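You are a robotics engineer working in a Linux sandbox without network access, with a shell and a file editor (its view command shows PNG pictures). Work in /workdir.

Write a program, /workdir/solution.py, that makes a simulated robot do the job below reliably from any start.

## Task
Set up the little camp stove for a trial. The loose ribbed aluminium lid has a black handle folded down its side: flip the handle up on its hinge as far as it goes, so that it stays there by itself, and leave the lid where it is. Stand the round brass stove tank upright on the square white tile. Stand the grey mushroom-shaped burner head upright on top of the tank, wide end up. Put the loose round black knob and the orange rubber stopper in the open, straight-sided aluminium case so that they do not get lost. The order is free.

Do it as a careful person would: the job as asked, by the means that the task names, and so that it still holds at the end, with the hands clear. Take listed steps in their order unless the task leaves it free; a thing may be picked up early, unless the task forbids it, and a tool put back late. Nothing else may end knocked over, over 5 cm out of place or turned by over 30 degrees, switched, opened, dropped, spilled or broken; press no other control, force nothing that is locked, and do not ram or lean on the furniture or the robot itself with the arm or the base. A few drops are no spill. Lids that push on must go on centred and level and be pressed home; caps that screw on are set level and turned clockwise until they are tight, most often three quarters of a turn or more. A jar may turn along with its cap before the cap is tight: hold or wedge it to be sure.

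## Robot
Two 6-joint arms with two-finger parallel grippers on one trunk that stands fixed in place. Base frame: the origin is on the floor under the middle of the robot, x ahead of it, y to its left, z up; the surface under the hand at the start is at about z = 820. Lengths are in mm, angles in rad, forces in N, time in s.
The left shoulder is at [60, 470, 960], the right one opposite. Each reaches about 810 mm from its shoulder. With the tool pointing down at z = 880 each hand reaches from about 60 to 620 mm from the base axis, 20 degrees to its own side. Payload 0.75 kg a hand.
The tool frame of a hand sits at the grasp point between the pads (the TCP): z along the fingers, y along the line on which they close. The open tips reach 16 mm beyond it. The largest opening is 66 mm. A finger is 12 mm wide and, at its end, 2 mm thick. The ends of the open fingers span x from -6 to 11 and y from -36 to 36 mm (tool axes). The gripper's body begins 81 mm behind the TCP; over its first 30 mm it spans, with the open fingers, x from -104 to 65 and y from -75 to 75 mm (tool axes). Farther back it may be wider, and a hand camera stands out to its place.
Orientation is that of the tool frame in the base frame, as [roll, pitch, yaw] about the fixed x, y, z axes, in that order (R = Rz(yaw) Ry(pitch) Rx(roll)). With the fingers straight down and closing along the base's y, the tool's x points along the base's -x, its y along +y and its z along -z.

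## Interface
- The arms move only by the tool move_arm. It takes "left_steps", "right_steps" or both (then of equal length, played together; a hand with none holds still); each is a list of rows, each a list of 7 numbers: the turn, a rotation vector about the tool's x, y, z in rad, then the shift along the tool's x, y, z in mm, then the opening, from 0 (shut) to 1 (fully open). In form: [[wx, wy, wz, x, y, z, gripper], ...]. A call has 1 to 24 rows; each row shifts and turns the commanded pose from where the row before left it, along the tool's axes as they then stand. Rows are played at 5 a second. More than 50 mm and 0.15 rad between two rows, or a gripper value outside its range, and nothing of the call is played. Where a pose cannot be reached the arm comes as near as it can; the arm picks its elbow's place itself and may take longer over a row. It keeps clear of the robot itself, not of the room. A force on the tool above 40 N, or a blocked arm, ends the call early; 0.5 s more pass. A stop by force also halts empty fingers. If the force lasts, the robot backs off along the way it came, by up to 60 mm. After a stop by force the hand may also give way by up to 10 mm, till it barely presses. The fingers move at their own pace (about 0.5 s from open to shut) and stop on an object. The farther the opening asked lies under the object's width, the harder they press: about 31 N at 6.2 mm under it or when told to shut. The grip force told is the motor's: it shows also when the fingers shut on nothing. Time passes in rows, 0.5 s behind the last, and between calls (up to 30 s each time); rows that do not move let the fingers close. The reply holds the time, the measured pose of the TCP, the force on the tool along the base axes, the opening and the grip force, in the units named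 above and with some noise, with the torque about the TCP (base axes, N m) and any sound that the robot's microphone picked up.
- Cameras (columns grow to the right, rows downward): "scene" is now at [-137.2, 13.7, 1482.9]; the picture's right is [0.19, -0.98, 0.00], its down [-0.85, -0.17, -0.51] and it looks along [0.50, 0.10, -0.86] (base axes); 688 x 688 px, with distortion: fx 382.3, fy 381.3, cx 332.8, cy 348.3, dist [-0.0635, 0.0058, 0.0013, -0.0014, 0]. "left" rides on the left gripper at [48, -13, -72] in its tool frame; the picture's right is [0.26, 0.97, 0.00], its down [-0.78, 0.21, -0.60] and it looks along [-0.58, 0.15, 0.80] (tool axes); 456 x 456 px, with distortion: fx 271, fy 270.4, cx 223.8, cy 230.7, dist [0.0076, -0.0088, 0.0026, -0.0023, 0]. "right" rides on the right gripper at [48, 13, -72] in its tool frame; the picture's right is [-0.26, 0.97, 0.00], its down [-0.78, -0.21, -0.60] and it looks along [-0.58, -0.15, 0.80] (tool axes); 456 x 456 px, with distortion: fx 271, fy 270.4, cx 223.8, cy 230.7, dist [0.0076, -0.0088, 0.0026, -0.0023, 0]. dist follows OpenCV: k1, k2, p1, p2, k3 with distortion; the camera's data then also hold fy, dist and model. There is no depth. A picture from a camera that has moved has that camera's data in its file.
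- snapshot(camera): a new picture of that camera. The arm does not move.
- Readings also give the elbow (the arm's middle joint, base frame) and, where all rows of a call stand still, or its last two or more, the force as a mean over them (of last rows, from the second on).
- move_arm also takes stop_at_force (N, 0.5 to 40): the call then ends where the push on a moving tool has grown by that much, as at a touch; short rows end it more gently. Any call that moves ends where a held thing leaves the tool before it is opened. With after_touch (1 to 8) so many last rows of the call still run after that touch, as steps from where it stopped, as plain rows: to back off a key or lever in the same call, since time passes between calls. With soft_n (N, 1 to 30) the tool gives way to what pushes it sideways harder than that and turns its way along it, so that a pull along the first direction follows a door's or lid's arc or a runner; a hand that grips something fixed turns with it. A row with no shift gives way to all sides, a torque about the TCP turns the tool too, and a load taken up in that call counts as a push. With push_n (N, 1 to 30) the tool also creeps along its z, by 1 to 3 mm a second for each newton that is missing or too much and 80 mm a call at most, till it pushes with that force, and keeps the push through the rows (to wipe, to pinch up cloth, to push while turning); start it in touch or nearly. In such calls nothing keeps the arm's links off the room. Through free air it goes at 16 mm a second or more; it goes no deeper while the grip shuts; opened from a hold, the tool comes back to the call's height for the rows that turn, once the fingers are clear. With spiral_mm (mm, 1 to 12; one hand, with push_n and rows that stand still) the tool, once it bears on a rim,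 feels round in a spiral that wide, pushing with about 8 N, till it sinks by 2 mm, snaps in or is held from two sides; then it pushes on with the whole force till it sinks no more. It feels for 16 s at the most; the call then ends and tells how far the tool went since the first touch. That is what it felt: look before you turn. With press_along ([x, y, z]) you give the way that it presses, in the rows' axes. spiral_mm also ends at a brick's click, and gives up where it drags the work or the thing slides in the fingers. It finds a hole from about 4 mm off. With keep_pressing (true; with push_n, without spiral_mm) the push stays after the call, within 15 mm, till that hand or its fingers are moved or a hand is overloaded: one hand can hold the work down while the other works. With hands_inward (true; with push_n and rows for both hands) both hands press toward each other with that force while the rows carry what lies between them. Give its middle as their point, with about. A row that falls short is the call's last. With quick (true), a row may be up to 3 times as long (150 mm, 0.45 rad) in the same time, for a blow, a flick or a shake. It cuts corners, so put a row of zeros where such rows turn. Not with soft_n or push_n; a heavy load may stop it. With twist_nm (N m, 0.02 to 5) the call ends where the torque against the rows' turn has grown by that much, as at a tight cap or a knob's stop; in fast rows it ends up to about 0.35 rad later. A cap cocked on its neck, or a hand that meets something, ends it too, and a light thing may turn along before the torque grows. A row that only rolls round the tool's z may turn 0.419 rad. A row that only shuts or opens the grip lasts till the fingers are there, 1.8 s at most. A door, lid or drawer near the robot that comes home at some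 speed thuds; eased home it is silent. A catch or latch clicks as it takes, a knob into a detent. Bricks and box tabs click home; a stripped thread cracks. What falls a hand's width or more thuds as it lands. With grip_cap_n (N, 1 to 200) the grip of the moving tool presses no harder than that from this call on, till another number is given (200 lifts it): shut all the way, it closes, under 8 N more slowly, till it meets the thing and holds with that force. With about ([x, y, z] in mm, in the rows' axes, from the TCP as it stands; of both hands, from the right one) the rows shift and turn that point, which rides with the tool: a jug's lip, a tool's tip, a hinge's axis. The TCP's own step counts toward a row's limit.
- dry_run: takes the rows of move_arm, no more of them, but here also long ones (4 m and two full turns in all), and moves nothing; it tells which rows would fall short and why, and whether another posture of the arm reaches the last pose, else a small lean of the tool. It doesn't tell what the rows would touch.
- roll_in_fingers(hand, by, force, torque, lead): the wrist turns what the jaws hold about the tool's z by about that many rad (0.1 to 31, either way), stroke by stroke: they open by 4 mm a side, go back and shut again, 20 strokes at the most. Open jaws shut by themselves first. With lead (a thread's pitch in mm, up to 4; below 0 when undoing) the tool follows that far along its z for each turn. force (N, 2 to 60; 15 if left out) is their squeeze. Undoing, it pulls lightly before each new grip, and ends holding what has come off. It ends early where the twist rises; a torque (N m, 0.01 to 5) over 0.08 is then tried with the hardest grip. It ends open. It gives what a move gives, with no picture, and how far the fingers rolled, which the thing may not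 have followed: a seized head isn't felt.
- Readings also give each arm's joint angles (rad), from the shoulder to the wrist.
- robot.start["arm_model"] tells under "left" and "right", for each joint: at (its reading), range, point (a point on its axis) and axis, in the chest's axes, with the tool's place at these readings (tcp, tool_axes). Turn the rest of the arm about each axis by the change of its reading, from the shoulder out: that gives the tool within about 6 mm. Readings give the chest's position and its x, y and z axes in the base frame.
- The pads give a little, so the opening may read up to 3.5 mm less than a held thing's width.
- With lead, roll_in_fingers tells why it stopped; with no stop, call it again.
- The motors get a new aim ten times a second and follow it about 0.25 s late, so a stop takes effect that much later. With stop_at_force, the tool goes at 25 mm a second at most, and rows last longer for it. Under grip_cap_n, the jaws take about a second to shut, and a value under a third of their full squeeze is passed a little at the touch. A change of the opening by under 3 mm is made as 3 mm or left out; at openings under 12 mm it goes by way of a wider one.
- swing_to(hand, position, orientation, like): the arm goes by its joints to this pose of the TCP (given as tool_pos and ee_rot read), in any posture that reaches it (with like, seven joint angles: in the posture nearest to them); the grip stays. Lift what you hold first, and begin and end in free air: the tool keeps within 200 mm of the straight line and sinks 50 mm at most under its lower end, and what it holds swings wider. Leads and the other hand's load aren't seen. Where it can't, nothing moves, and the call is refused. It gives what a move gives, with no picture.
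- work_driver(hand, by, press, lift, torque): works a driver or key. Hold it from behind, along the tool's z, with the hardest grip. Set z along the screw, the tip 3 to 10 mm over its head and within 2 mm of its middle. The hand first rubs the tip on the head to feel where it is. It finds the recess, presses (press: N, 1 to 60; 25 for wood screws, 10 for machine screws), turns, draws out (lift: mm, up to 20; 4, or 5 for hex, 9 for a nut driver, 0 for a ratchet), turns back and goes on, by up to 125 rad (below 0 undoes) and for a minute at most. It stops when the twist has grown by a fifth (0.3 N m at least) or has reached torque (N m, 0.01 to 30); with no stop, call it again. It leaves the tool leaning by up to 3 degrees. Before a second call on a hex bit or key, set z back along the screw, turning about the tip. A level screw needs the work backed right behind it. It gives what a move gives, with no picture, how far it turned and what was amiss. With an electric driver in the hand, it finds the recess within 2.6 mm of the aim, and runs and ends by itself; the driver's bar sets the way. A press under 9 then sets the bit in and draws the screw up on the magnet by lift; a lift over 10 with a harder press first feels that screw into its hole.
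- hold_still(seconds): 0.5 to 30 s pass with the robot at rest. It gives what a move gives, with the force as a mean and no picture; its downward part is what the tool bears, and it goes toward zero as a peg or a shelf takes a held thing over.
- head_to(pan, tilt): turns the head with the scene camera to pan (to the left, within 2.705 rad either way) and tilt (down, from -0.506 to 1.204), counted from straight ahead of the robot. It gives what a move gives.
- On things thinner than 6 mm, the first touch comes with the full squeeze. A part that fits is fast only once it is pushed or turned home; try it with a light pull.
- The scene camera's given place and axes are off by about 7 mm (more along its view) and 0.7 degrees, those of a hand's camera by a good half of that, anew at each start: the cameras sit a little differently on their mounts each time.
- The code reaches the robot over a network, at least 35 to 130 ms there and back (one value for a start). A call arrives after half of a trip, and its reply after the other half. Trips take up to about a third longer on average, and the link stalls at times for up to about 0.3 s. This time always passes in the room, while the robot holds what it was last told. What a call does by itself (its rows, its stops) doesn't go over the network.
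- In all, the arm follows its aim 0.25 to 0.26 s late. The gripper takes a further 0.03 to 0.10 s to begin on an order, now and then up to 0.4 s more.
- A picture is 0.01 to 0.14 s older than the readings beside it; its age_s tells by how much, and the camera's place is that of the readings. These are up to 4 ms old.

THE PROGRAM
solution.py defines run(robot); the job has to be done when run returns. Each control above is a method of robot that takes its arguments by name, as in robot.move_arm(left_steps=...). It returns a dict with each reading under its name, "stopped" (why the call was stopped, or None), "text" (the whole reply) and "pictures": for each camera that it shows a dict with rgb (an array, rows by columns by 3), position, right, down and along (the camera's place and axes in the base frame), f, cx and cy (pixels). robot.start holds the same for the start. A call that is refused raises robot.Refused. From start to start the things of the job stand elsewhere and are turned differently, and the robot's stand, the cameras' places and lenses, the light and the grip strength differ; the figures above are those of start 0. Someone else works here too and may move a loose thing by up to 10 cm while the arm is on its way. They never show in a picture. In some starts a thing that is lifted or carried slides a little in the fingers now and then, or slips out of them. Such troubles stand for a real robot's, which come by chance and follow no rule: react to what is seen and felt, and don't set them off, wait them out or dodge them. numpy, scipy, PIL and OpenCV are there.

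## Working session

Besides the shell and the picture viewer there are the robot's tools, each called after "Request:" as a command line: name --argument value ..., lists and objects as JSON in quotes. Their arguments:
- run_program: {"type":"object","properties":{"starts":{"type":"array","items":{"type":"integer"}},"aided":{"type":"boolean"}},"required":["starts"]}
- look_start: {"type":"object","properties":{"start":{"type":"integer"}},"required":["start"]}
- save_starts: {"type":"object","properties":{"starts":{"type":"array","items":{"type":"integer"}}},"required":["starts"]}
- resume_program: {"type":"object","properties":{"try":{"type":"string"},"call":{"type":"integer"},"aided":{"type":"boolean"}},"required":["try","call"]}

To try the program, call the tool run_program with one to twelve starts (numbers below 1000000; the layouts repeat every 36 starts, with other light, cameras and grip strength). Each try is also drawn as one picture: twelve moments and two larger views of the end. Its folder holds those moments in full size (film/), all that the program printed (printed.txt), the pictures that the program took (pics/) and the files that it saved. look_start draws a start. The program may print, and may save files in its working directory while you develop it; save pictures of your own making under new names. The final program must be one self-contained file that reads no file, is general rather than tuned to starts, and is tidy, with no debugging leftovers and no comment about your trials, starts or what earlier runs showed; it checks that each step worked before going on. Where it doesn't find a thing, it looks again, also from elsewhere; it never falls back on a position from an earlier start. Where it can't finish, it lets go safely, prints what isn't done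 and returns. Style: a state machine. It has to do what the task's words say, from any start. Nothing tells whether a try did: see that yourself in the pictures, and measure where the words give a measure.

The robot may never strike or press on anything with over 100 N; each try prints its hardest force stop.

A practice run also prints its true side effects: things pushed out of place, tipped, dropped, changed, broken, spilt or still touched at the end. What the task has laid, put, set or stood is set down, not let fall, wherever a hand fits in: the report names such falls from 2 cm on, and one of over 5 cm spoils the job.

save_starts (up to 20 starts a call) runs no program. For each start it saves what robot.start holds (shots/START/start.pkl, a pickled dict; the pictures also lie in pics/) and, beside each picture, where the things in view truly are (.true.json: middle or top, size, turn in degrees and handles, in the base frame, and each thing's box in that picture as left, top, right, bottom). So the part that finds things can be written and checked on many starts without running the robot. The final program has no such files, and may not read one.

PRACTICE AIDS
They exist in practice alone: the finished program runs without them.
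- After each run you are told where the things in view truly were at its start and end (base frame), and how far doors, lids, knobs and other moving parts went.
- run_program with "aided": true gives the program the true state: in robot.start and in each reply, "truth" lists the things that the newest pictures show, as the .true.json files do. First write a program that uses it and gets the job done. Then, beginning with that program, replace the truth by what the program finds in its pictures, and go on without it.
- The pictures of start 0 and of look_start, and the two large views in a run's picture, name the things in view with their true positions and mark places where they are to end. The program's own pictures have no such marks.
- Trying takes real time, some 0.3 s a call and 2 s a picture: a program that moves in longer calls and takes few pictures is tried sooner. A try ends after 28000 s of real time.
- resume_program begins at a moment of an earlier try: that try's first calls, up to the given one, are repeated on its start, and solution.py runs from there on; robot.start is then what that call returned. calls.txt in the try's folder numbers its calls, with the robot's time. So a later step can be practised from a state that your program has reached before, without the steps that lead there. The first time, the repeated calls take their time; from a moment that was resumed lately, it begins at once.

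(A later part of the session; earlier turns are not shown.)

Request:
run_program --starts '[1,4,7,9,18,19,22,34]' --aided true

```text
start 1: the program ran to its end; ended at 92 s after 43 calls; force stops 0; side effects: none; picture: runs/014_start1/film.png
truly, at the start (base frame, mm): stove case handle middle [338.0, -211.0, 860.0], turned to -0.0 degrees (shut 0.0, open 90.0); stove knob middle [295.0, -179.0, 829.0], turned 124.0 degrees; ribbed stove case middle [402.0, 42.0, 857.0], turned -83.0 degrees; rubber stopper middle [332.0, -87.0, 833.0], turned -157.0 degrees; small brass stove tank middle [267.0, -92.0, 853.0], turned -2.0 degrees; glue drip tile middle [432.0, 281.0, 823.0], turned 71.0 degrees; stove burner head middle [257.0, 67.0, 845.0], turned -84.0 degrees; ribbed stove case cover middle [390.0, -200.0, 849.0], turned -90.0 degrees; brass hand pump middle [530.0, -30.0, 830.0], turned 90.0 degrees; filler cap middle [563.0, 297.0, 968.0], turned -90.0 degrees; pump plunger middle [530.0, -100.0, 830.0], slid to 0.0 (shut 0.0, open 90.0); wire brush middle [450.0, -420.0, 840.0], turned -82.0 degrees; fuel valve wheel middle [654.0, 224.0, 989.0], turned to 0.0 degrees (shut 0.0, open 180.0); lighter trigger middle [574.0, -109.0, 829.0], slid to -0.0 (shut 0.0, open 9.0); long gas lighter middle [586.0, -133.0, 829.0], turned -90.0 degrees; looped generator tube middle [630.0, 296.0, 1069.0], turned -90.0 degrees
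truly, at the end (base frame, mm): stove case handle middle [300.0, -221.0, 828.0], turned to 90.0 degrees (shut 0.0, open 90.0); stove knob middle [295.0, -179.0, 829.0], turned 124.0 degrees; ribbed stove case middle [402.0, 42.0, 857.0], turned -83.0 degrees; rubber stopper middle [332.0, -87.0, 833.0], turned -157.0 degrees; small brass stove tank middle [267.0, -92.0, 853.0], turned -2.0 degrees; glue drip tile middle [432.0, 281.0, 823.0], turned 71.0 degrees; stove burner head middle [257.0, 67.0, 845.0], turned -84.0 degrees; wire brush middle [450.0, -420.0, 840.0], turned -82.0 degrees; ribbed stove case cover middle [391.0, -200.0, 849.0], turned -90.0 degrees; filler cap middle [563.0, 297.0, 968.0], turned -90.0 degrees; looped generator tube middle [630.0, 296.0, 1069.0], turned -90.0 degrees; lantern mantle middle [651.0, 324.0, 1089.0], turned -90.0 degrees; generator jam nut middle [642.0, 294.0, 1023.0], turned to 0.0 degrees (shut 0.0, open 1440.0); lantern mantle middle [651.0, 281.0, 1088.0], turned -90.0 degrees; pressure lantern middle [640.0, 300.0, 1052.0], turned -90.0 degrees
truly, parts that move: stove case handle turns from 0 (shut) to 90 (open) degrees: -0 at the start, -0 to 90 on the way, 90 at the end; pump plunger slides from 0 (shut) to 90 (open) mm: 0 at the start, 0 to 0 on the way, 0 at the end; fuel valve wheel turns from 0 (shut) to 180 (open) degrees: 0 at the start, 0 to 0 on the way, 0 at the end; lighter trigger slides from 0 (shut) to 9 (open) mm: -0 at the start, -0 to -0 on the way, -0 at the end; generator jam nut turns from 0 (shut) to 1440 (open) degrees: 0 at the start, 0 to 0 on the way, 0 at the end
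pinched  -0.0 piv [334.0, -211.0, 824.0] lid [390.0, -199.0, 849.0] -91.0 tilt 0
swung    42.5 piv [333.0, -213.0, 825.0] lid [390.0, -201.0, 850.0] -91.0 tilt 1
free     42.9 piv [334.0, -212.0, 824.0] lid [390.0, -201.0, 849.0] -91.0 tilt 0
pinched  43.1 piv [334.0, -212.0, 824.0] lid [390.0, -201.0, 849.0] -91.0 tilt 0
swung    90.0 piv [333.0, -211.0, 829.0] lid [390.0, -199.0, 853.0] -91.0 tilt 1
free     90.0 piv [335.0, -213.0, 824.0] lid [391.0, -200.0, 849.0] -90.0 tilt 0
calls 43 t 92.2 real 155 cpu 25

start 4: the program ran to its end; ended at 94 s after 44 calls; force stops 0; side effects: none; picture: runs/014_start4/film.png
truly, at the start (base frame, mm): stove case handle middle [338.0, -161.0, 860.0], turned to -0.0 degrees (shut 0.0, open 90.0); stove knob middle [281.0, -115.0, 829.0], turned 99.0 degrees; ribbed stove case middle [420.0, 106.0, 857.0], turned -6.0 degrees; rubber stopper middle [300.0, 57.0, 833.0], turned -9.0 degrees; small brass stove tank middle [296.0, -15.0, 853.0], turned -46.0 degrees; glue drip tile middle [346.0, 338.0, 823.0], turned 134.0 degrees; stove burner head middle [288.0, 185.0, 845.0], turned 54.0 degrees; ribbed stove case cover middle [390.0, -150.0, 849.0], turned -90.0 degrees; brass hand pump middle [530.0, 20.0, 830.0], turned 90.0 degrees; pump plunger middle [530.0, -50.0, 830.0], slid to 0.0 (shut 0.0, open 90.0); filler cap middle [563.0, 347.0, 968.0], turned -90.0 degrees; lighter trigger middle [574.0, -59.0, 829.0], slid to -0.0 (shut 0.0, open 9.0); long gas lighter middle [586.0, -83.0, 829.0], turned -90.0 degrees; fuel valve wheel middle [654.0, 274.0, 989.0], turned to 0.0 degrees (shut 0.0, open 180.0); looped generator tube middle [630.0, 346.0, 1069.0], turned -90.0 degrees; lantern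 mantle middle [651.0, 331.0, 1088.0], turned -90.0 degrees
truly, at the end (base frame, mm): stove case handle middle [304.0, -165.0, 828.0], turned to 90.0 degrees (shut 0.0, open 90.0); stove knob middle [281.0, -115.0, 829.0], turned 99.0 degrees; ribbed stove case middle [420.0, 106.0, 857.0], turned -6.0 degrees; rubber stopper middle [300.0, 57.0, 833.0], turned -9.0 degrees; small brass stove tank middle [296.0, -15.0, 853.0], turned -46.0 degrees; glue drip tile middle [346.0, 338.0, 823.0], turned 134.0 degrees; stove burner head middle [288.0, 185.0, 845.0], turned 54.0 degrees; wire brush middle [450.0, -370.0, 840.0], turned -82.0 degrees; filler cap middle [563.0, 347.0, 968.0], turned -90.0 degrees; ribbed stove case cover middle [394.0, -145.0, 849.0], turned -90.0 degrees; looped generator tube middle [630.0, 346.0, 1069.0], turned -90.0 degrees; generator jam nut middle [642.0, 344.0, 1023.0], turned to 0.0 degrees (shut 0.0, open 1440.0); lantern mantle middle [651.0, 374.0, 1089.0], turned -90.0 degrees; lantern mantle middle [651.0, 331.0, 1088.0], turned -90.0 degrees; pressure lantern middle [640.0, 350.0, 1052.0], turned -90.0 degrees; fuel valve wheel middle [654.0, 274.0, 989.0], turned to 0.0 degrees (shut 0.0, open 180.0)
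truly, parts that move: stove case handle turns from 0 (shut) to 90 (open) degrees: -0 at the start, -0 to 90 on the way, 90 at the end; pump plunger slides from 0 (shut) to 90 (open) mm: 0 at the start, 0 to 0 on the way, 0 at the end; lighter trigger slides from 0 (shut) to 9 (open) mm: -0 at the start, -0 to -0 on the way, -0 at the end; fuel valve wheel turns from 0 (shut) to 180 (open) degrees: 0 at the start, 0 to 0 on the way, 0 at the end; generator jam nut turns from 0 (shut) to 1440 (open) degrees: 0 at the start, 0 to 0 on the way, 0 at the end
pinched  -0.0 piv [334.0, -161.0, 824.0] lid [390.0, -149.0, 849.0] -90.0 tilt 0
swung    44.7 piv [335.0, -160.0, 830.0] lid [392.0, -147.0, 852.0] -90.0 tilt 3
free     45.5 piv [337.0, -160.0, 824.0] lid [393.0, -147.0, 849.0] -90.0 tilt 0
pinched  45.9 piv [337.0, -158.0, 824.0] lid [393.0, -146.0, 849.0] -91.0 tilt 0
swung    90.0 piv [336.0, -158.0, 828.0] lid [393.0, -145.0, 851.0] -90.0 tilt 2
free     90.0 piv [338.0, -158.0, 824.0] lid [394.0, -145.0, 849.0] -90.0 tilt 0
calls 44 t 93.4 real 151 cpu 24

start 7: the program ran to its end; ended at 96 s after 46 calls; force stops 0; side effects: none; picture: runs/014_start7/film.png
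truly, at the start (base frame, mm): stove case handle middle [338.0, -112.0, 860.0], turned to -0.0 degrees (shut 0.0, open 90.0); stove knob middle [242.0, -129.0, 829.0], turned -159.0 degrees; ribbed stove case middle [372.0, 28.0, 857.0], turned 2.0 degrees; rubber stopper middle [239.0, 126.0, 833.0], turned -23.0 degrees; small brass stove tank middle [253.0, 29.0, 853.0], turned -49.0 degrees; glue drip tile middle [416.0, 216.0, 823.0], turned 90.0 degrees; stove burner head middle [319.0, 154.0, 845.0], turned -28.0 degrees; ribbed stove case cover middle [390.0, -100.0, 849.0], turned -90.0 degrees; brass hand pump middle [530.0, 70.0, 830.0], turned 90.0 degrees; pump plunger middle [530.0, 0.0, 830.0], slid to 0.0 (shut 0.0, open 90.0); wire brush middle [450.0, -320.0, 840.0], turned -82.0 degrees; lighter trigger middle [574.0, -9.0, 829.0], slid to -0.0 (shut 0.0, open 9.0); filler cap middle [563.0, 397.0, 968.0], turned -90.0 degrees; long gas lighter middle [586.0, -33.0, 829.0], turned -90.0 degrees; fuel valve wheel middle [654.0, 324.0, 989.0], turned to 0.0 degrees (shut 0.0, open 180.0)
truly, at the end (base frame, mm): stove case handle middle [311.0, -101.0, 828.0], turned to 90.0 degrees (shut 0.0, open 90.0); stove knob middle [242.0, -129.0, 829.0], turned -159.0 degrees; ribbed stove case middle [372.0, 28.0, 857.0], turned 2.0 degrees; rubber stopper middle [239.0, 126.0, 833.0], turned -23.0 degrees; small brass stove tank middle [253.0, 29.0, 853.0], turned -49.0 degrees; glue drip tile middle [416.0, 216.0, 823.0], turned 90.0 degrees; stove burner head middle [319.0, 154.0, 845.0], turned -28.0 degrees; wire brush middle [450.0, -320.0, 840.0], turned -82.0 degrees; filler cap middle [563.0, 397.0, 968.0], turned -90.0 degrees; looped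 generator tube middle [630.0, 396.0, 1069.0], turned -90.0 degrees; generator jam nut middle [642.0, 393.0, 1023.0], turned to 0.0 degrees (shut 0.0, open 1440.0); lantern mantle middle [651.0, 424.0, 1089.0], turned -90.0 degrees; lantern mantle middle [651.0, 381.0, 1088.0], turned -90.0 degrees; pressure lantern middle [640.0, 400.0, 1052.0], turned -90.0 degrees; fuel valve wheel middle [654.0, 324.0, 989.0], turned to 0.0 degrees (shut 0.0, open 180.0); ribbed stove case cover middle [402.0, -83.0, 849.0], turned -91.0 degrees
truly, parts that move: stove case handle turns from 0 (shut) to 90 (open) degrees: -0 at the start, -0 to 90 on the way, 90 at the end; pump plunger slides from 0 (shut) to 90 (open) mm: 0 at the start, 0 to 0 on the way, 0 at the end; lighter trigger slides from 0 (shut) to 9 (open) mm: -0 at the start, -0 to -0 on the way, -0 at the end; fuel valve wheel turns from 0 (shut) to 180 (open) degrees: 0 at the start, 0 to 0 on the way, 0 at the end; generator jam nut turns from 0 (shut) to 1440 (open) degrees: 0 at the start, 0 to 0 on the way, 0 at the end; lantern bail turns from 0 (shut) to 160 (open) degrees: -0 at the start, -0 to -0 on the way, -0 at the end
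pinched  -0.0 piv [333.0, -110.0, 824.0] lid [389.0, -97.0, 849.0] -89.0 tilt 0
swung    45.3 piv [332.0, -105.0, 832.0] lid [389.0, -91.0, 853.0] -88.0 tilt 4
free     47.3 piv [337.0, -106.0, 824.0] lid [393.0, -91.0, 849.0] -88.0 tilt 0
pinched  47.5 piv [337.0, -105.0, 824.0] lid [393.0, -91.0, 849.0] -88.0 tilt 0
swung    90.0 piv [336.0, -101.0, 832.0] lid [390.0, -88.0, 860.0] -88.0 tilt 3
free     90.0 piv [346.0, -94.0, 824.0] lid [402.0, -83.0, 849.0] -91.0 tilt 0
calls 46 t 95.8 real 167 cpu 25

start 9: the program ran to its end; ended at 89 s after 39 calls; force stops 0; side effects: none; picture: runs/014_start9/film.png
truly, at the start (base frame, mm): stove case handle middle [338.0, -211.0, 860.0], turned to -0.0 degrees (shut 0.0, open 90.0); stove knob middle [254.0, -181.0, 829.0], turned 102.0 degrees; ribbed stove case middle [384.0, -11.0, 857.0], turned -7.0 degrees; rubber stopper middle [271.0, -3.0, 833.0], turned 142.0 degrees; small brass stove tank middle [250.0, -78.0, 853.0], turned -9.0 degrees; glue drip tile middle [295.0, 230.0, 823.0], turned 117.0 degrees; stove burner head middle [357.0, 118.0, 845.0], turned -113.0 degrees; ribbed stove case cover middle [390.0, -200.0, 849.0], turned -90.0 degrees; brass hand pump middle [530.0, -30.0, 830.0], turned 90.0 degrees; filler cap middle [563.0, 297.0, 968.0], turned -90.0 degrees; pump plunger middle [530.0, -100.0, 830.0], slid to 0.0 (shut 0.0, open 90.0); fuel valve wheel middle [654.0, 224.0, 989.0], turned to 0.0 degrees (shut 0.0, open 180.0); looped generator tube middle [630.0, 296.0, 1069.0], turned -90.0 degrees; lighter trigger middle [574.0, -109.0, 829.0], slid to -0.0 (shut 0.0, open 9.0); long gas lighter middle [586.0, -133.0, 829.0], turned -90.0 degrees; wire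 brush middle [450.0, -420.0, 840.0], turned -82.0 degrees
truly, at the end (base frame, mm): stove case handle middle [293.0, -216.0, 831.0], turned to 85.9 degrees (shut 0.0, open 90.0); stove knob middle [254.0, -181.0, 829.0], turned 102.0 degrees; ribbed stove case middle [384.0, -11.0, 857.0], turned -7.0 degrees; rubber stopper middle [271.0, -3.0, 833.0], turned 142.0 degrees; small brass stove tank middle [250.0, -78.0, 853.0], turned -9.0 degrees; glue drip tile middle [295.0, 230.0, 823.0], turned 117.0 degrees; stove burner head middle [357.0, 118.0, 845.0], turned -113.0 degrees; wire brush middle [450.0, -420.0, 840.0], turned -82.0 degrees; ribbed stove case cover middle [383.0, -194.0, 849.0], turned -89.0 degrees; filler cap middle [563.0, 297.0, 968.0], turned -90.0 degrees; looped generator tube middle [630.0, 296.0, 1069.0], turned -90.0 degrees; lantern mantle middle [651.0, 324.0, 1089.0], turned -90.0 degrees; generator jam nut middle [642.0, 294.0, 1023.0], turned to 0.0 degrees (shut 0.0, open 1440.0); lantern mantle middle [651.0, 281.0, 1088.0], turned -90.0 degrees
truly, parts that move: stove case handle turns from 0 (shut) to 90 (open) degrees: -0 at the start, -0 to 90 on the way, 85.9 at the end; pump plunger slides from 0 (shut) to 90 (open) mm: 0 at the start, 0 to 0 on the way, 0 at the end; fuel valve wheel turns from 0 (shut) to 180 (open) degrees: 0 at the start, 0 to 0 on the way, 0 at the end; lighter trigger slides from 0 (shut) to 9 (open) mm: -0 at the start, -0 to -0 on the way, -0 at the end; generator jam nut turns from 0 (shut) to 1440 (open) degrees: 0 at the start, 0 to 0 on the way, 0 at the end
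pinched  0.1 piv [333.0, -211.0, 824.0] lid [389.0, -199.0, 849.0] -90.0 tilt 0
swung    43.6 piv [335.0, -211.0, 827.0] lid [391.0, -197.0, 851.0] -89.0 tilt 2
free     44.8 piv [337.0, -208.0, 824.0] lid [393.0, -195.0, 849.0] -89.0 tilt 0
pinched  45.0 piv [337.0, -207.0, 824.0] lid [393.0, -194.0, 849.0] -90.0 tilt 0
swung    90.0 piv [340.0, -205.0, 832.0] lid [393.0, -192.0, 861.0] -89.0 tilt 5
free     85.9 piv [328.0, -208.0, 824.0] lid [383.0, -194.0, 849.0] -89.0 tilt 0
calls 39 t 89.0 real 158 cpu 25

start 18: the program ran to its end; ended at 89 s after 42 calls; force stops 0; side effects: none; picture: runs/014_start18/film.png
truly, at the start (base frame, mm): stove case handle middle [388.0, -212.0, 860.0], turned to -0.0 degrees (shut 0.0, open 90.0); stove knob middle [289.0, -170.0, 829.0], turned -164.0 degrees; ribbed stove case middle [479.0, 3.0, 857.0], turned -80.0 degrees; rubber stopper middle [370.0, -9.0, 833.0], turned -20.0 degrees; small brass stove tank middle [304.0, -86.0, 853.0], turned -142.0 degrees; glue drip tile middle [351.0, 184.0, 823.0], turned -179.0 degrees; stove burner head middle [341.0, 82.0, 845.0], turned -76.0 degrees; ribbed stove case cover middle [440.0, -200.0, 849.0], turned -90.0 degrees; filler cap middle [613.0, 297.0, 968.0], turned -90.0 degrees; brass hand pump middle [580.0, -30.0, 830.0], turned 90.0 degrees; pump plunger middle [580.0, -100.0, 830.0], slid to 0.0 (shut 0.0, open 90.0); wire brush middle [500.0, -420.0, 840.0], turned -82.0 degrees
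truly, at the end (base frame, mm): stove case handle middle [348.0, -211.0, 830.0], turned to 88.1 degrees (shut 0.0, open 90.0); stove knob middle [289.0, -170.0, 829.0], turned -164.0 degrees; ribbed stove case middle [479.0, 3.0, 857.0], turned -80.0 degrees; rubber stopper middle [370.0, -9.0, 833.0], turned -20.0 degrees; small brass stove tank middle [304.0, -86.0, 853.0], turned -142.0 degrees; glue drip tile middle [351.0, 184.0, 823.0], turned -179.0 degrees; stove burner head middle [341.0, 82.0, 845.0], turned -76.0 degrees; wire brush middle [500.0, -420.0, 840.0], turned -82.0 degrees; ribbed stove case cover middle [440.0, -194.0, 849.0], turned -92.0 degrees; filler cap middle [613.0, 297.0, 968.0], turned -90.0 degrees
truly, parts that move: stove case handle turns from 0 (shut) to 90 (open) degrees: -0 at the start, -0 to 88.1 on the way, 88.1 at the end; pump plunger slides from 0 (shut) to 90 (open) mm: 0 at the start, 0 to 0 on the way, 0 at the end; lighter trigger slides from 0 (shut) to 9 (open) mm: -0 at the start, -0 to -0 on the way, -0 at the end
pinched  0.5 piv [384.0, -211.0, 824.0] lid [440.0, -199.0, 849.0] -90.0 tilt 0
swung    44.8 piv [384.0, -209.0, 830.0] lid [441.0, -195.0, 852.0] -89.0 tilt 3
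free     45.2 piv [384.0, -205.0, 824.0] lid [440.0, -193.0, 849.0] -90.0 tilt 0
pinched  45.3 piv [384.0, -205.0, 824.0] lid [440.0, -193.0, 849.0] -90.0 tilt 0
swung    88.1 piv [383.0, -205.0, 824.0] lid [440.0, -194.0, 849.0] -92.0 tilt 0
free     88.1 piv [383.0, -205.0, 824.0] lid [440.0, -194.0, 849.0] -92.0 tilt 0
calls 42 t 89.3 real 146 cpu 23

start 19: the program ran to its end; ended at 130 s after 59 calls; force stops 0; side effects: none; picture: runs/014_start19/film.png
truly, at the start (base frame, mm): stove case handle middle [338.0, -111.0, 860.0], turned to -0.0 degrees (shut 0.0, open 90.0); stove knob middle [294.0, -84.0, 829.0], turned -32.0 degrees; ribbed stove case middle [420.0, 109.0, 857.0], turned -95.0 degrees; rubber stopper middle [268.0, 100.0, 833.0], turned -152.0 degrees; small brass stove tank middle [295.0, 12.0, 853.0], turned 76.0 degrees; glue drip tile middle [383.0, 241.0, 823.0], turned -177.0 degrees; stove burner head middle [250.0, 244.0, 845.0], turned -3.0 degrees; ribbed stove case cover middle [390.0, -100.0, 849.0], turned -90.0 degrees; brass hand pump middle [530.0, 70.0, 830.0], turned 90.0 degrees; filler cap middle [563.0, 397.0, 968.0], turned -90.0 degrees; pump plunger middle [530.0, 0.0, 830.0], slid to 0.0 (shut 0.0, open 90.0); fuel valve wheel middle [654.0, 324.0, 989.0], turned to 0.0 degrees (shut 0.0, open 180.0); wire brush middle [450.0, -320.0, 840.0], turned -82.0 degrees; looped generator tube middle [630.0, 396.0, 1069.0], turned -90.0 degrees; generator jam nut middle [642.0, 394.0, 1023.0], turned to 0.0 degrees (shut 0.0, open 1440.0); long gas lighter middle [586.0, -33.0, 829.0], turned -90.0 degrees
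truly, at the end (base frame, mm): stove case handle middle [303.0, -116.0, 828.0], turned to 90.0 degrees (shut 0.0, open 90.0); stove knob middle [294.0, -84.0, 829.0], turned -32.0 degrees; ribbed stove case middle [420.0, 109.0, 857.0], turned -95.0 degrees; rubber stopper middle [268.0, 100.0, 833.0], turned -152.0 degrees; small brass stove tank middle [295.0, 12.0, 853.0], turned 76.0 degrees; glue drip tile middle [383.0, 241.0, 823.0], turned -177.0 degrees; stove burner head middle [250.0, 244.0, 845.0], turned -3.0 degrees; wire brush middle [450.0, -320.0, 840.0], turned -82.0 degrees; filler cap middle [563.0, 397.0, 968.0], turned -90.0 degrees; looped generator tube middle [630.0, 396.0, 1069.0], turned -90.0 degrees; generator jam nut middle [642.0, 394.0, 1023.0], turned to 0.0 degrees (shut 0.0, open 1440.0); lantern mantle middle [651.0, 424.0, 1089.0], turned -90.0 degrees; lantern mantle middle [651.0, 381.0, 1088.0], turned -90.0 degrees; ribbed stove case cover middle [393.0, -92.0, 849.0], turned -87.0 degrees; pressure lantern middle [640.0, 400.0, 1052.0], turned -90.0 degrees; fuel valve wheel middle [654.0, 324.0, 989.0], turned to 0.0 degrees (shut 0.0, open 180.0)
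truly, parts that move: stove case handle turns from 0 (shut) to 90 (open) degrees: -0 at the start, -0 to 90 on the way, 90 at the end; pump plunger slides from 0 (shut) to 90 (open) mm: 0 at the start, 0 to 0 on the way, 0 at the end; fuel valve wheel turns from 0 (shut) to 180 (open) degrees: 0 at the start, 0 to 0 on the way, 0 at the end; generator jam nut turns from 0 (shut) to 1440 (open) degrees: 0 at the start, 0 to 0 on the way, 0 at the end; lighter trigger slides from 0 (shut) to 9 (open) mm: -0 at the start, -0 to -0 on the way, -0 at the end; lantern bail turns from 0 (shut) to 160 (open) degrees: -0 at the start, -0 to -0 on the way, -0 at the end
pinched  0.4 piv [334.0, -111.0, 824.0] lid [390.0, -98.0, 849.0] -90.0 tilt 0
swung    45.3 piv [334.0, -110.0, 829.0] lid [391.0, -97.0, 851.0] -89.0 tilt 2
free     46.8 piv [337.0, -109.0, 824.0] lid [393.0, -96.0, 849.0] -89.0 tilt 0
pinch: the fingers have not closed on the handle
pinched  47.0 piv [337.0, -109.0, 824.0] lid [393.0, -96.0, 849.0] -89.0 tilt 0
swung    90.0 piv [337.0, -107.0, 826.0] lid [393.0, -92.0, 852.0] -88.0 tilt 0
free     90.0 piv [337.0, -107.0, 824.0] lid [393.0, -92.0, 849.0] -87.0 tilt 0
calls 59 t 129.6 real 212 cpu 33

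start 22: the program ran to its end; ended at 107 s after 50 calls; force stops 0; side effects: none; picture: runs/014_start22/film.png
truly, at the start (base frame, mm): stove case handle middle [338.0, -112.0, 860.0], turned to -0.0 degrees (shut 0.0, open 90.0); stove knob middle [244.0, -74.0, 829.0], turned 130.0 degrees; ribbed stove case middle [414.0, 166.0, 857.0], turned -69.0 degrees; rubber stopper middle [361.0, 70.0, 833.0], turned -107.0 degrees; small brass stove tank middle [260.0, 36.0, 853.0], turned -13.0 degrees; glue drip tile middle [310.0, 346.0, 823.0], turned -176.0 degrees; stove burner head middle [297.0, 237.0, 845.0], turned -45.0 degrees; ribbed stove case cover middle [390.0, -100.0, 849.0], turned -90.0 degrees; filler cap middle [563.0, 397.0, 968.0], turned -90.0 degrees; pump plunger middle [530.0, 0.0, 830.0], slid to 0.0 (shut 0.0, open 90.0); brass hand pump middle [530.0, 70.0, 830.0], turned 90.0 degrees; lighter trigger middle [574.0, -9.0, 829.0], slid to -0.0 (shut 0.0, open 9.0); fuel valve wheel middle [654.0, 324.0, 989.0], turned to 0.0 degrees (shut 0.0, open 180.0); looped generator tube middle [630.0, 396.0, 1069.0], turned -90.0 degrees; lantern mantle middle [651.0, 381.0, 1088.0], turned -90.0 degrees; long gas lighter middle [586.0, -33.0, 829.0], turned -90.0 degrees
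truly, at the end (base frame, mm): stove case handle middle [303.0, -114.0, 828.0], turned to 90.0 degrees (shut 0.0, open 90.0); stove knob middle [244.0, -74.0, 829.0], turned 130.0 degrees; ribbed stove case middle [414.0, 166.0, 857.0], turned -69.0 degrees; rubber stopper middle [361.0, 70.0, 833.0], turned -107.0 degrees; small brass stove tank middle [260.0, 36.0, 853.0], turned -13.0 degrees; glue drip tile middle [310.0, 346.0, 823.0], turned -176.0 degrees; stove burner head middle [297.0, 237.0, 845.0], turned -45.0 degrees; wire brush middle [450.0, -320.0, 840.0], turned -82.0 degrees; filler cap middle [563.0, 397.0, 968.0], turned -90.0 degrees; looped generator tube middle [630.0, 396.0, 1069.0], turned -90.0 degrees; lantern mantle middle [651.0, 424.0, 1089.0], turned -90.0 degrees; lantern mantle middle [651.0, 381.0, 1088.0], turned -90.0 degrees; ribbed stove case cover middle [394.0, -98.0, 849.0], turned -93.0 degrees; pressure lantern middle [640.0, 400.0, 1052.0], turned -90.0 degrees; fuel valve wheel middle [654.0, 324.0, 989.0], turned to 0.0 degrees (shut 0.0, open 180.0); lantern bail middle [670.0, 358.0, 1003.0], turned to -0.0 degrees (shut 0.0, open 160.0)
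truly, parts that move: stove case handle turns from 0 (shut) to 90 (open) degrees: -0 at the start, -0 to 90 on the way, 90 at the end; pump plunger slides from 0 (shut) to 90 (open) mm: 0 at the start, 0 to 0 on the way, 0 at the end; lighter trigger slides from 0 (shut) to 9 (open) mm: -0 at the start, -0 to -0 on the way, -0 at the end; fuel valve wheel turns from 0 (shut) to 180 (open) degrees: 0 at the start, 0 to 0 on the way, 0 at the end; generator jam nut turns from 0 (shut) to 1440 (open) degrees: 0 at the start, 0 to 0 on the way, 0 at the end; lantern bail turns from 0 (shut) to 160 (open) degrees: -0 at the start, -0 to -0 on the way, -0 at the end
pinched  -0.0 piv [334.0, -112.0, 824.0] lid [390.0, -100.0, 849.0] -90.0 tilt 0
swung    42.4 piv [336.0, -112.0, 826.0] lid [393.0, -100.0, 850.0] -91.0 tilt 1
free     43.1 piv [338.0, -111.0, 824.0] lid [394.0, -99.0, 849.0] -91.0 tilt 0
pinched  43.5 piv [337.0, -109.0, 824.0] lid [394.0, -99.0, 849.0] -92.0 tilt 0
swung    90.0 piv [338.0, -108.0, 826.0] lid [395.0, -98.0, 850.0] -93.0 tilt 1
free     90.0 piv [338.0, -108.0, 824.0] lid [394.0, -98.0, 849.0] -93.0 tilt 0
calls 50 t 106.5 real 171 cpu 23

start 34: the program ran to its end; ended at 130 s after 64 calls; force stops 0; side effects: none; picture: runs/014_start34/film.png
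truly, at the start (base frame, mm): stove case handle middle [338.0, -162.0, 860.0], turned to -0.0 degrees (shut 0.0, open 90.0); stove knob middle [281.0, -134.0, 829.0], turned 106.0 degrees; ribbed stove case middle [434.0, 20.0, 857.0], turned 169.0 degrees; rubber stopper middle [301.0, 48.0, 833.0], turned 67.0 degrees; small brass stove tank middle [300.0, -37.0, 853.0], turned -17.0 degrees; glue drip tile middle [425.0, 185.0, 823.0], turned -177.0 degrees; stove burner head middle [269.0, 232.0, 845.0], turned 98.0 degrees; ribbed stove case cover middle [390.0, -150.0, 849.0], turned -90.0 degrees; brass hand pump middle [530.0, 20.0, 830.0], turned 90.0 degrees; pump plunger middle [530.0, -50.0, 830.0], slid to 0.0 (shut 0.0, open 90.0); filler cap middle [563.0, 347.0, 968.0], turned -90.0 degrees; lighter trigger middle [574.0, -59.0, 829.0], slid to -0.0 (shut 0.0, open 9.0); long gas lighter middle [586.0, -83.0, 829.0], turned -90.0 degrees; wire brush middle [450.0, -370.0, 840.0], turned -82.0 degrees; fuel valve wheel middle [654.0, 274.0, 989.0], turned to 0.0 degrees (shut 0.0, open 180.0); looped generator tube middle [630.0, 346.0, 1069.0], turned -90.0 degrees
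truly, at the end (base frame, mm): stove case handle middle [311.0, -165.0, 828.0], turned to 90.0 degrees (shut 0.0, open 90.0); stove knob middle [289.0, -205.0, 829.0], turned 115.0 degrees; ribbed stove case middle [434.0, 20.0, 857.0], turned 169.0 degrees; rubber stopper middle [301.0, 48.0, 833.0], turned 67.0 degrees; small brass stove tank middle [300.0, -37.0, 853.0], turned -17.0 degrees; glue drip tile middle [425.0, 185.0, 823.0], turned -177.0 degrees; stove burner head middle [269.0, 232.0, 845.0], turned 98.0 degrees; wire brush middle [450.0, -370.0, 840.0], turned -82.0 degrees; filler cap middle [563.0, 347.0, 968.0], turned -90.0 degrees; ribbed stove case cover middle [402.0, -146.0, 849.0], turned -91.0 degrees; looped generator tube middle [630.0, 346.0, 1069.0], turned -90.0 degrees; generator jam nut middle [642.0, 343.0, 1023.0], turned to 0.0 degrees (shut 0.0, open 1440.0); lantern mantle middle [651.0, 374.0, 1089.0], turned -90.0 degrees; lantern mantle middle [651.0, 331.0, 1088.0], turned -90.0 degrees; pressure lantern middle [640.0, 350.0, 1052.0], turned -90.0 degrees; fuel valve wheel middle [654.0, 274.0, 989.0], turned to 0.0 degrees (shut 0.0, open 180.0)
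truly, parts that move: stove case handle turns from 0 (shut) to 90 (open) degrees: -0 at the start, -0 to 90 on the way, 90 at the end; pump plunger slides from 0 (shut) to 90 (open) mm: 0 at the start, 0 to 0 on the way, 0 at the end; lighter trigger slides from 0 (shut) to 9 (open) mm: -0 at the start, -0 to -0 on the way, -0 at the end; fuel valve wheel turns from 0 (shut) to 180 (open) degrees: 0 at the start, 0 to 0 on the way, 0 at the end; generator jam nut turns from 0 (shut) to 1440 (open) degrees: 0 at the start, 0 to 0 on the way, 0 at the end
pinched  -0.0 piv [334.0, -161.0, 824.0] lid [390.0, -149.0, 849.0] -91.0 tilt 0
swung    43.6 piv [335.0, -163.0, 828.0] lid [392.0, -151.0, 851.0] -92.0 tilt 2
free     45.0 piv [338.0, -162.0, 824.0] lid [395.0, -151.0, 849.0] -92.0 tilt 0
pinched  45.1 piv [339.0, -162.0, 824.0] lid [395.0, -151.0, 849.0] -91.0 tilt 0
swung    76.2 piv [340.0, -159.0, 830.0] lid [398.0, -147.0, 852.0] -91.0 tilt 3
free     79.0 piv [343.0, -158.0, 824.0] lid [400.0, -147.0, 849.0] -91.0 tilt 0
pinched  79.2 piv [344.0, -159.0, 824.0] lid [400.0, -147.0, 849.0] -91.0 tilt 0
swung    89.9 piv [344.0, -158.0, 827.0] lid [401.0, -146.0, 850.0] -91.0 tilt 1
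free     90.0 piv [346.0, -158.0, 824.0] lid [402.0, -146.0, 849.0] -91.0 tilt 0
calls 64 t 129.4 real 208 cpu 31
```

```bash
cd /workdir && ls && wc -l src/*.py && cat build.py && cat src/f_job.py
```

```text
build.py
dev
pics
runs
shots
solution.py
src
src_v1
src_v2
start0
tmp
  372 src/a_shapes.py
  182 src/b_picture.py
  245 src/c_arm.py
  228 src/d_world.py
  233 src/e_plans.py
  363 src/f_job.py
 1623 total
import glob,sys,re
src=''.join(open(f).read() for f in sorted(glob.glob('/workdir/src/*.py')))
if 'final' not in sys.argv:
    states=re.findall(r'^    def (\w+)\(self\):',src[src.index('# ---- states'):],re.M)
    states=[x for x in states if not x.endswith('_pose') and not x.startswith('look')]
    src+=open('/workdir/dev/devtail.py').read().replace('STATES_',repr(states))
    for extra in sys.argv[1:]: src+=open(extra).read()
open('/workdir/solution.py','w').write(src); compile(src,'solution.py','exec'); print(src.count('\n'),'lines')
# ---------------------------------------------------------------- the job

class Job:
    """The state machine: each state does one step, checks it, and returns the next state."""
    MOST_STEPS = 400
    MOST_TROUBLES = 20
    MOST_TRIES = 8  # at any one thing

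    def __init__(self, robot):
        self.robot, self.world = robot, World(robot)
        self.things, self.planner = self.world.things, Planner(self.world)
        self.arm = self.thing = self.plan = self.settings = None
        self.steps = self.troubles = self.setbacks = 0
        self.tries, self.searches = Counter(), Counter()
        self.swung_home = self.handle_open = False

    def run(self):
        state = self.begin
        while state and self.steps < 2 * self.MOST_STEPS:
            self.steps += 1
            try:
                state = state()
            except (Trouble, self.robot.Refused) as trouble:
                print(f"{state.__name__}: {trouble}")
                self.troubles += 1
                state = self.recover
        for name in self.undone():
            print(f"not done: the {name} is not seen in its place ({GOALS[name]})")
        if not self.handle_open:
            print("not done: the lid's handle is not seen at its stop")

    # ---- helpers

    def look(self, *needed):
        """Looks with the working hand, which must see these things."""
        picture = self.world.look(self.arm.side)
        for thing in needed:
            if thing not in self.world.seen:
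                raise Trouble(f"the {thing.name} is not seen")
        return picture

    def travel(self, arm, goal, within=4.0):
        pace = 18 if arm.held else 32
        *corners, goal = self.planner.way(arm, goal)
        for corner in corners:
            if norm(corner.p - arm.hand.p) > 5 and norm(corner.p - goal.p) > 5:
                arm.go(corner, pace, within=8, tries=2)
        arm.go(goal, pace, within)

    def back_off(self, first, then):
        """Draws the hand back along its fingers, slowly at first."""
        back = -self.arm.hand.R[:, 2]
        self.arm.go(self.arm.hand.shifted(back * first), 8, tries=1)
        self.arm.go(self.arm.hand.shifted(back * then), 20, tries=1)

    def park(self, arm):
        place = np.array([240, np.sign(arm.shoulder[1]) * 430, TABLE + 240])
        if norm(arm.hand.p - place) > 60:
            self.arm, arm.opening = arm, WIDEST
            self.travel(arm, Pose(place, hand_axes(arm.radial(place))), within=20)

    def work_with(self, arm, opening):
        self.park(self.planner.other(arm))
        self.arm, arm.opening = arm, opening

    def take_view(self, view):
        self.work_with(view.arm, WIDEST)
        self.travel(view.arm, view.pose, within=8)
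        return self.look()

    def measure_strap(self, picture):
        """The handle counts as open once it has been swung home and is then seen to be there."""
        lid, find = self.things["lid"], self.world.find_strap
        seen = lid in self.world.seen and (find(picture, np.pi) or find(picture, 0.25))
        self.handle_open = seen and self.swung_home and lid.shape.opened > Lid.STOP - 0.1
        return seen

    def home_in(self, target, back, within, look):
        """Brings the hand to target() shifted by back, looking anew till it is there."""
        for _ in range(4):
            before = self.arm.reachable(target().shifted(back))
            if self.arm.go(before, 10, within) > 8:
                raise Trouble("the hand is held up")
            look()
            after = self.arm.reachable(target().shifted(back))
            if norm(after.p - before.p) > 15:
                raise Trouble("something has moved")
            miss = after.p - self.arm.hand.p
            if norm(np.cross(miss, unit(back))) < 1.5 * within and norm(miss) < 4:
                return

    def placed(self, name):
        thing, goal = self.things[name], self.things[GOALS[name]]
        if thing.missing or thing.holder or not goal.pose:
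            return False
        if goal.name == "case":
            return thing.inside(goal)
        return thing.upright and thing.rests_on(goal) and thing.apart(goal) < {"tank": 12, "head": 4}[name]

    def undone(self):
        return [name for name in GOALS if not self.placed(name)]

    def grasp_pose(self):
        return Pose(*grasp_poses(self.thing, *self.plan.angles))

    def place_pose(self):
        return Pose(*place_poses(self.plan, self.thing, self.thing.grip, self.settings))

    def pinch_pose(self):
        return pinch_pose(self.thing, *self.plan.angles)

    # ---- states: looking and choosing

    def begin(self):
        for camera in ("scene", "left", "right"):
            self.world.look(camera, self.robot.start["pictures"][camera])
        return self.survey

    def survey(self):
        for arm in self.world.arms.values():
            self.park(arm)
        picture = self.world.look("scene")
        if not self.handle_open:
            self.measure_strap(picture)
        if self.planner.front == np.inf and self.world.resting:
            self.planner.front = min(thing.pose.p[0] for thing in self.world.resting)
        return self.choose

    def choose(self):
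        if self.troubles >= self.MOST_TROUBLES or self.steps >= self.MOST_STEPS:
            return self.finish
        for self.thing in self.things.values():
            if self.thing.missing and self.searches[self.thing] < 2:
                return self.search
        undone = self.undone()
        moves = [(name, GOALS[name]) for name in undone if GOALS[name] not in undone]
        if "tank" in undone and not self.things["tank"].missing and not self.tries["clear"]:
            moves.append(("head", None))
        for name, goal in moves:
            self.thing, goal = self.things[name], self.things.get(goal)
            if self.thing.missing or goal and goal.missing or self.tries[name] >= self.MOST_TRIES:
                continue
            self.plan = self.planner.move(self.thing, goal)
            if self.plan:
                self.tries[name if goal else "clear"] += 1
                return self.approach
        self.thing = self.things["lid"]
        if self.handle_open or self.thing.missing or self.tries["lid"] >= self.MOST_TRIES:
            return self.finish
        return self.view_handle

    def finish(self):
        for arm in self.world.arms.values():
            self.park(arm)

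    def search(self):
        """Looks for a missing thing with the hands: where it was, in the case, and all over."""
        thing = self.thing
        self.searches[thing] += 1
        points = [other.pose.p for other in (thing, self.things["case"]) if other.pose]
        for number, point in enumerate([*points, *grid([330, 480], [300, 100, -100, -280], [TABLE])]):
            view = self.planner.view(np.r_[point[:2], TABLE], 260, 0.1 if number < len(points) else 0.45)
            if view:
                self.take_view(view)
            if not thing.missing:
                self.searches[thing] = 0
                return self.choose
            thing.dropped = True
        return self.survey

    # ---- states: moving a thing

    def approach(self):
        arm, thing, planned = self.plan.arm, self.thing, self.grasp_pose()
        self.work_with(arm, Planner.opening(thing))
        back, self.setbacks = -planned.R[:, 2], 0
        clear = (thing.top - planned.out(TIP)[2]) / back[2]
        self.travel(arm, planned.shifted(back * (clear + 75)))
        self.look(thing)
        if norm(self.grasp_pose().p - planned.p) > 15:
            raise Trouble(f"the {thing.name} has moved")
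        if thing.lying:
            self.plan.angles[0] += wrapped(2 * (bearing(thing.pose.R[:, 2]) - self.plan.angles[0])) / 2
        self.home_in(self.grasp_pose, back * (clear + 30), 2.5, lambda: self.look(thing))
        within = 0.7 if arm.opening < thing.hold.width + 10 else 1.3
        self.home_in(self.grasp_pose, back * min(clear + 6, 34), within, lambda: self.look(thing))
        return self.grasp

    def grasp(self):
        arm, thing = self.arm, self.thing
        if arm.go(self.grasp_pose(), 8, within=1.3, tries=4) > 4.5:
            raise Trouble(f"the fingers do not get round the {thing.name}")
        arm.open_to(0)
        if not arm.grips(thing):
            raise Trouble(f"the fingers have not closed on the {thing.name}")
        thing.grip = arm.hand.inverse() @ thing.pose
        thing.grip.p[1] = 0
        arm.held, thing.holder = thing, arm
        arm.go(arm.hand.shifted(UP * 15), 8)
        self.look(thing)
        return self.carry

    def carry(self):
        arm, thing, goal = self.arm, self.thing, self.plan.goal
        self.settings = self.planner.place(self.plan, thing, thing.grip)[1]
        planned = self.place_pose()
        back = -planned.R[:, 2] * 90 if self.planner.in_case(goal) else UP * 30
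        self.travel(arm, planned.shifted(back))
        self.look_at_load()
        if norm(self.place_pose().p - planned.p) > 15:
            raise Trouble("something has moved")
        return self.set_down

    def look_at_load(self):
        """Sees the held thing and its goal. Deep in the case, the case may be out of view."""
        goal, case = self.plan.goal, self.things["case"]
        if not goal:
            self.look()
        elif not self.planner.in_case(goal):
            self.look(self.thing, goal)
        elif self.arm.hand.p[2] > case.top + 15:
            self.look(self.thing, case)
        else:
            self.look(self.thing)

    def set_down(self):
        arm, thing, goal = self.arm, self.thing, self.plan.goal
        if self.planner.in_case(goal):
            self.settings = self.planner.place(self.plan, thing, thing.grip)[1]
            for height in (65, 30, 12):
                self.home_in(self.place_pose, -self.place_pose().R[:, 2] * height, 1.0 + height / 60, self.look_at_load)
            miss = arm.go(self.place_pose(), 5, within=1.2)
        else:
            self.home_in(self.place_pose, UP * 8, 0.7 if goal and goal.name == "tank" else 2.0, self.look_at_load)
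            miss = arm.go(self.place_pose().shifted(-UP), 5, within=1.5)
        thing.pose = arm.hand @ thing.grip
        if miss > 6 and not (self.planner.in_case(goal) and thing.base < goal.floor + 15):
            raise Trouble(f"the {thing.name} does not come down to its place")
        return self.release

    def release(self):
        arm, thing, goal = self.arm, self.thing, self.plan.goal
        gap = max(arm.gap, thing.hold.width - 1.5)
        arm.ease()
        thing.pose = arm.hand @ thing.grip
        arm.held = thing.holder = None
        self.world.put(thing, thing.settled(goal.floor if goal else TABLE), 4)
        thing.missing = True
        if self.planner.in_case(goal):
            self.world.loosen(self.things["case"], 2)
            self.open_in_case(gap)
        else:
            arm.open_to(gap + 14)
        self.back_off(30, 55)
        arm.open_to(WIDEST)
        self.look()
        return self.survey

    def open_in_case(self, gap):
        """Opens as far as the case's wall allows, a little higher up if the fingers bear on it."""
        arm = self.arm
        for _ in range(4):
            arm.open_to(gap + Planner.RELEASE)
            free = arm.gap > arm.opening - 1
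            if not free:
                arm.open_to(0)
            arm.go(arm.hand.shifted(-arm.hand.R[:, 2] * (7 if free else 4)), 5, within=2, tries=2)
            if free:
                break
        arm.open_to(gap + Planner.RELEASE + 3.5)

    # ---- states: the handle

    def view_handle(self):
        """Measures the strap's angle from the side, unless it is still folded, and plans a stroke."""
        lid, shape = self.thing, self.thing.shape
        self.tries["lid"] += 1
        if self.tries["lid"] == 1 and shape.opened < 0.1:
            shape.opened = 0.0
        else:
            for offsets in ([-0.3, 0, 0.3], [0.6], [-0.6], [np.pi / 2]):
                middle = (lid.pose @ shape.hinge(shape.opened)).out(shape.HOOK * 0.6)
                view = self.planner.view(middle, 175, 0.85, bearing(lid.pose.R[:, 1]) + grid([0, np.pi], offsets).sum(1))
                if view and self.measure_strap(self.take_view(view)):
                    break
            else:
                raise Trouble("the handle is not seen")
        self.plan = None if self.handle_open else self.planner.stroke()
        return self.pinch if self.plan else self.survey

    def look_at_strap(self):
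        opened = self.thing.shape.opened
        self.world.find_strap(self.look(self.thing), 0.15, (opened, opened))

    def pinch(self):
        arm, back = self.plan.arm, -self.pinch_pose().R[:, 2]
        self.work_with(arm, 40)
        self.travel(arm, self.pinch_pose().shifted(back * 60))
        self.look_at_strap()
        arm.opening = 24
        self.home_in(self.pinch_pose, back * 16, 1.3, self.look_at_strap)
        if arm.go(self.pinch_pose(), 6, within=1.5) > 5:
            raise Trouble("the fingers do not get round the handle")
        arm.open_to(0)
        if not 1 < arm.gap < 14:
            raise Trouble("the fingers have not closed on the handle")
        return self.swing

    def swing(self):
        arm, lid = self.arm, self.thing
        path = swung(lid, arm.hand, self.plan.swing, 2 + int(self.plan.swing / 0.05))
        self.world.loosen(lid, 6)
        self.swung_home = False
        arm.follow(path[1:])
        if arm.gap < 1:
            raise Trouble("the handle has slipped from the fingers")
        lid.shape.opened, self.swung_home = min(lid.shape.opened + self.plan.swing, Lid.STOP), self.plan.last
        arm.open_to(24)
        self.back_off(20, 25)
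        return self.survey

    # ---- state: after any trouble

    def recover(self):
        """With a thing still in the hand, tries again, then sets it down on the bench instead.
        Else lets go, draws the hand back and starts from a fresh look."""
        arm = self.arm
        if not arm:
            return self.survey
        arm.read(self.robot.hold_still(seconds=0.5))
        thing, self.setbacks = arm.held, self.setbacks + 1
        if thing and arm.grips(thing):
            if self.setbacks > 4:
                return self.lower
            self.back_off(10, 50 if arm.hand.p[2] < TABLE + 110 else 0)
            self.look()
            self.world.look("scene")
            if self.setbacks > 2 or self.plan.goal and self.plan.goal.missing:
                self.plan = self.plan._replace(goal=None)
            return self.carry
        if thing:
            arm.held = thing.holder = None
            thing.missing = thing.dropped = True
        if arm.gap > max(arm.opening, 0) + 1:
            arm.open_to(arm.gap + 6)
        if arm.hand.p[2] < TABLE + 130:
            self.back_off(25, 45)
        return self.survey

    def lower(self):
        """The last resort: lowers the held thing till it touches, to let it go there."""
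        arm, thing = self.arm, self.thing
        thing.pose = arm.hand @ thing.grip
        self.plan = self.plan._replace(goal=None)
        try:
            arm.follow(arm.line(arm.hand, arm.hand.shifted(UP * (TABLE - thing.base)), 6), stop_at_force=20)
        except Trouble as trouble:
            print(f"lower: {trouble}")
        return self.release


def run(robot):
    Job(robot).run()
```

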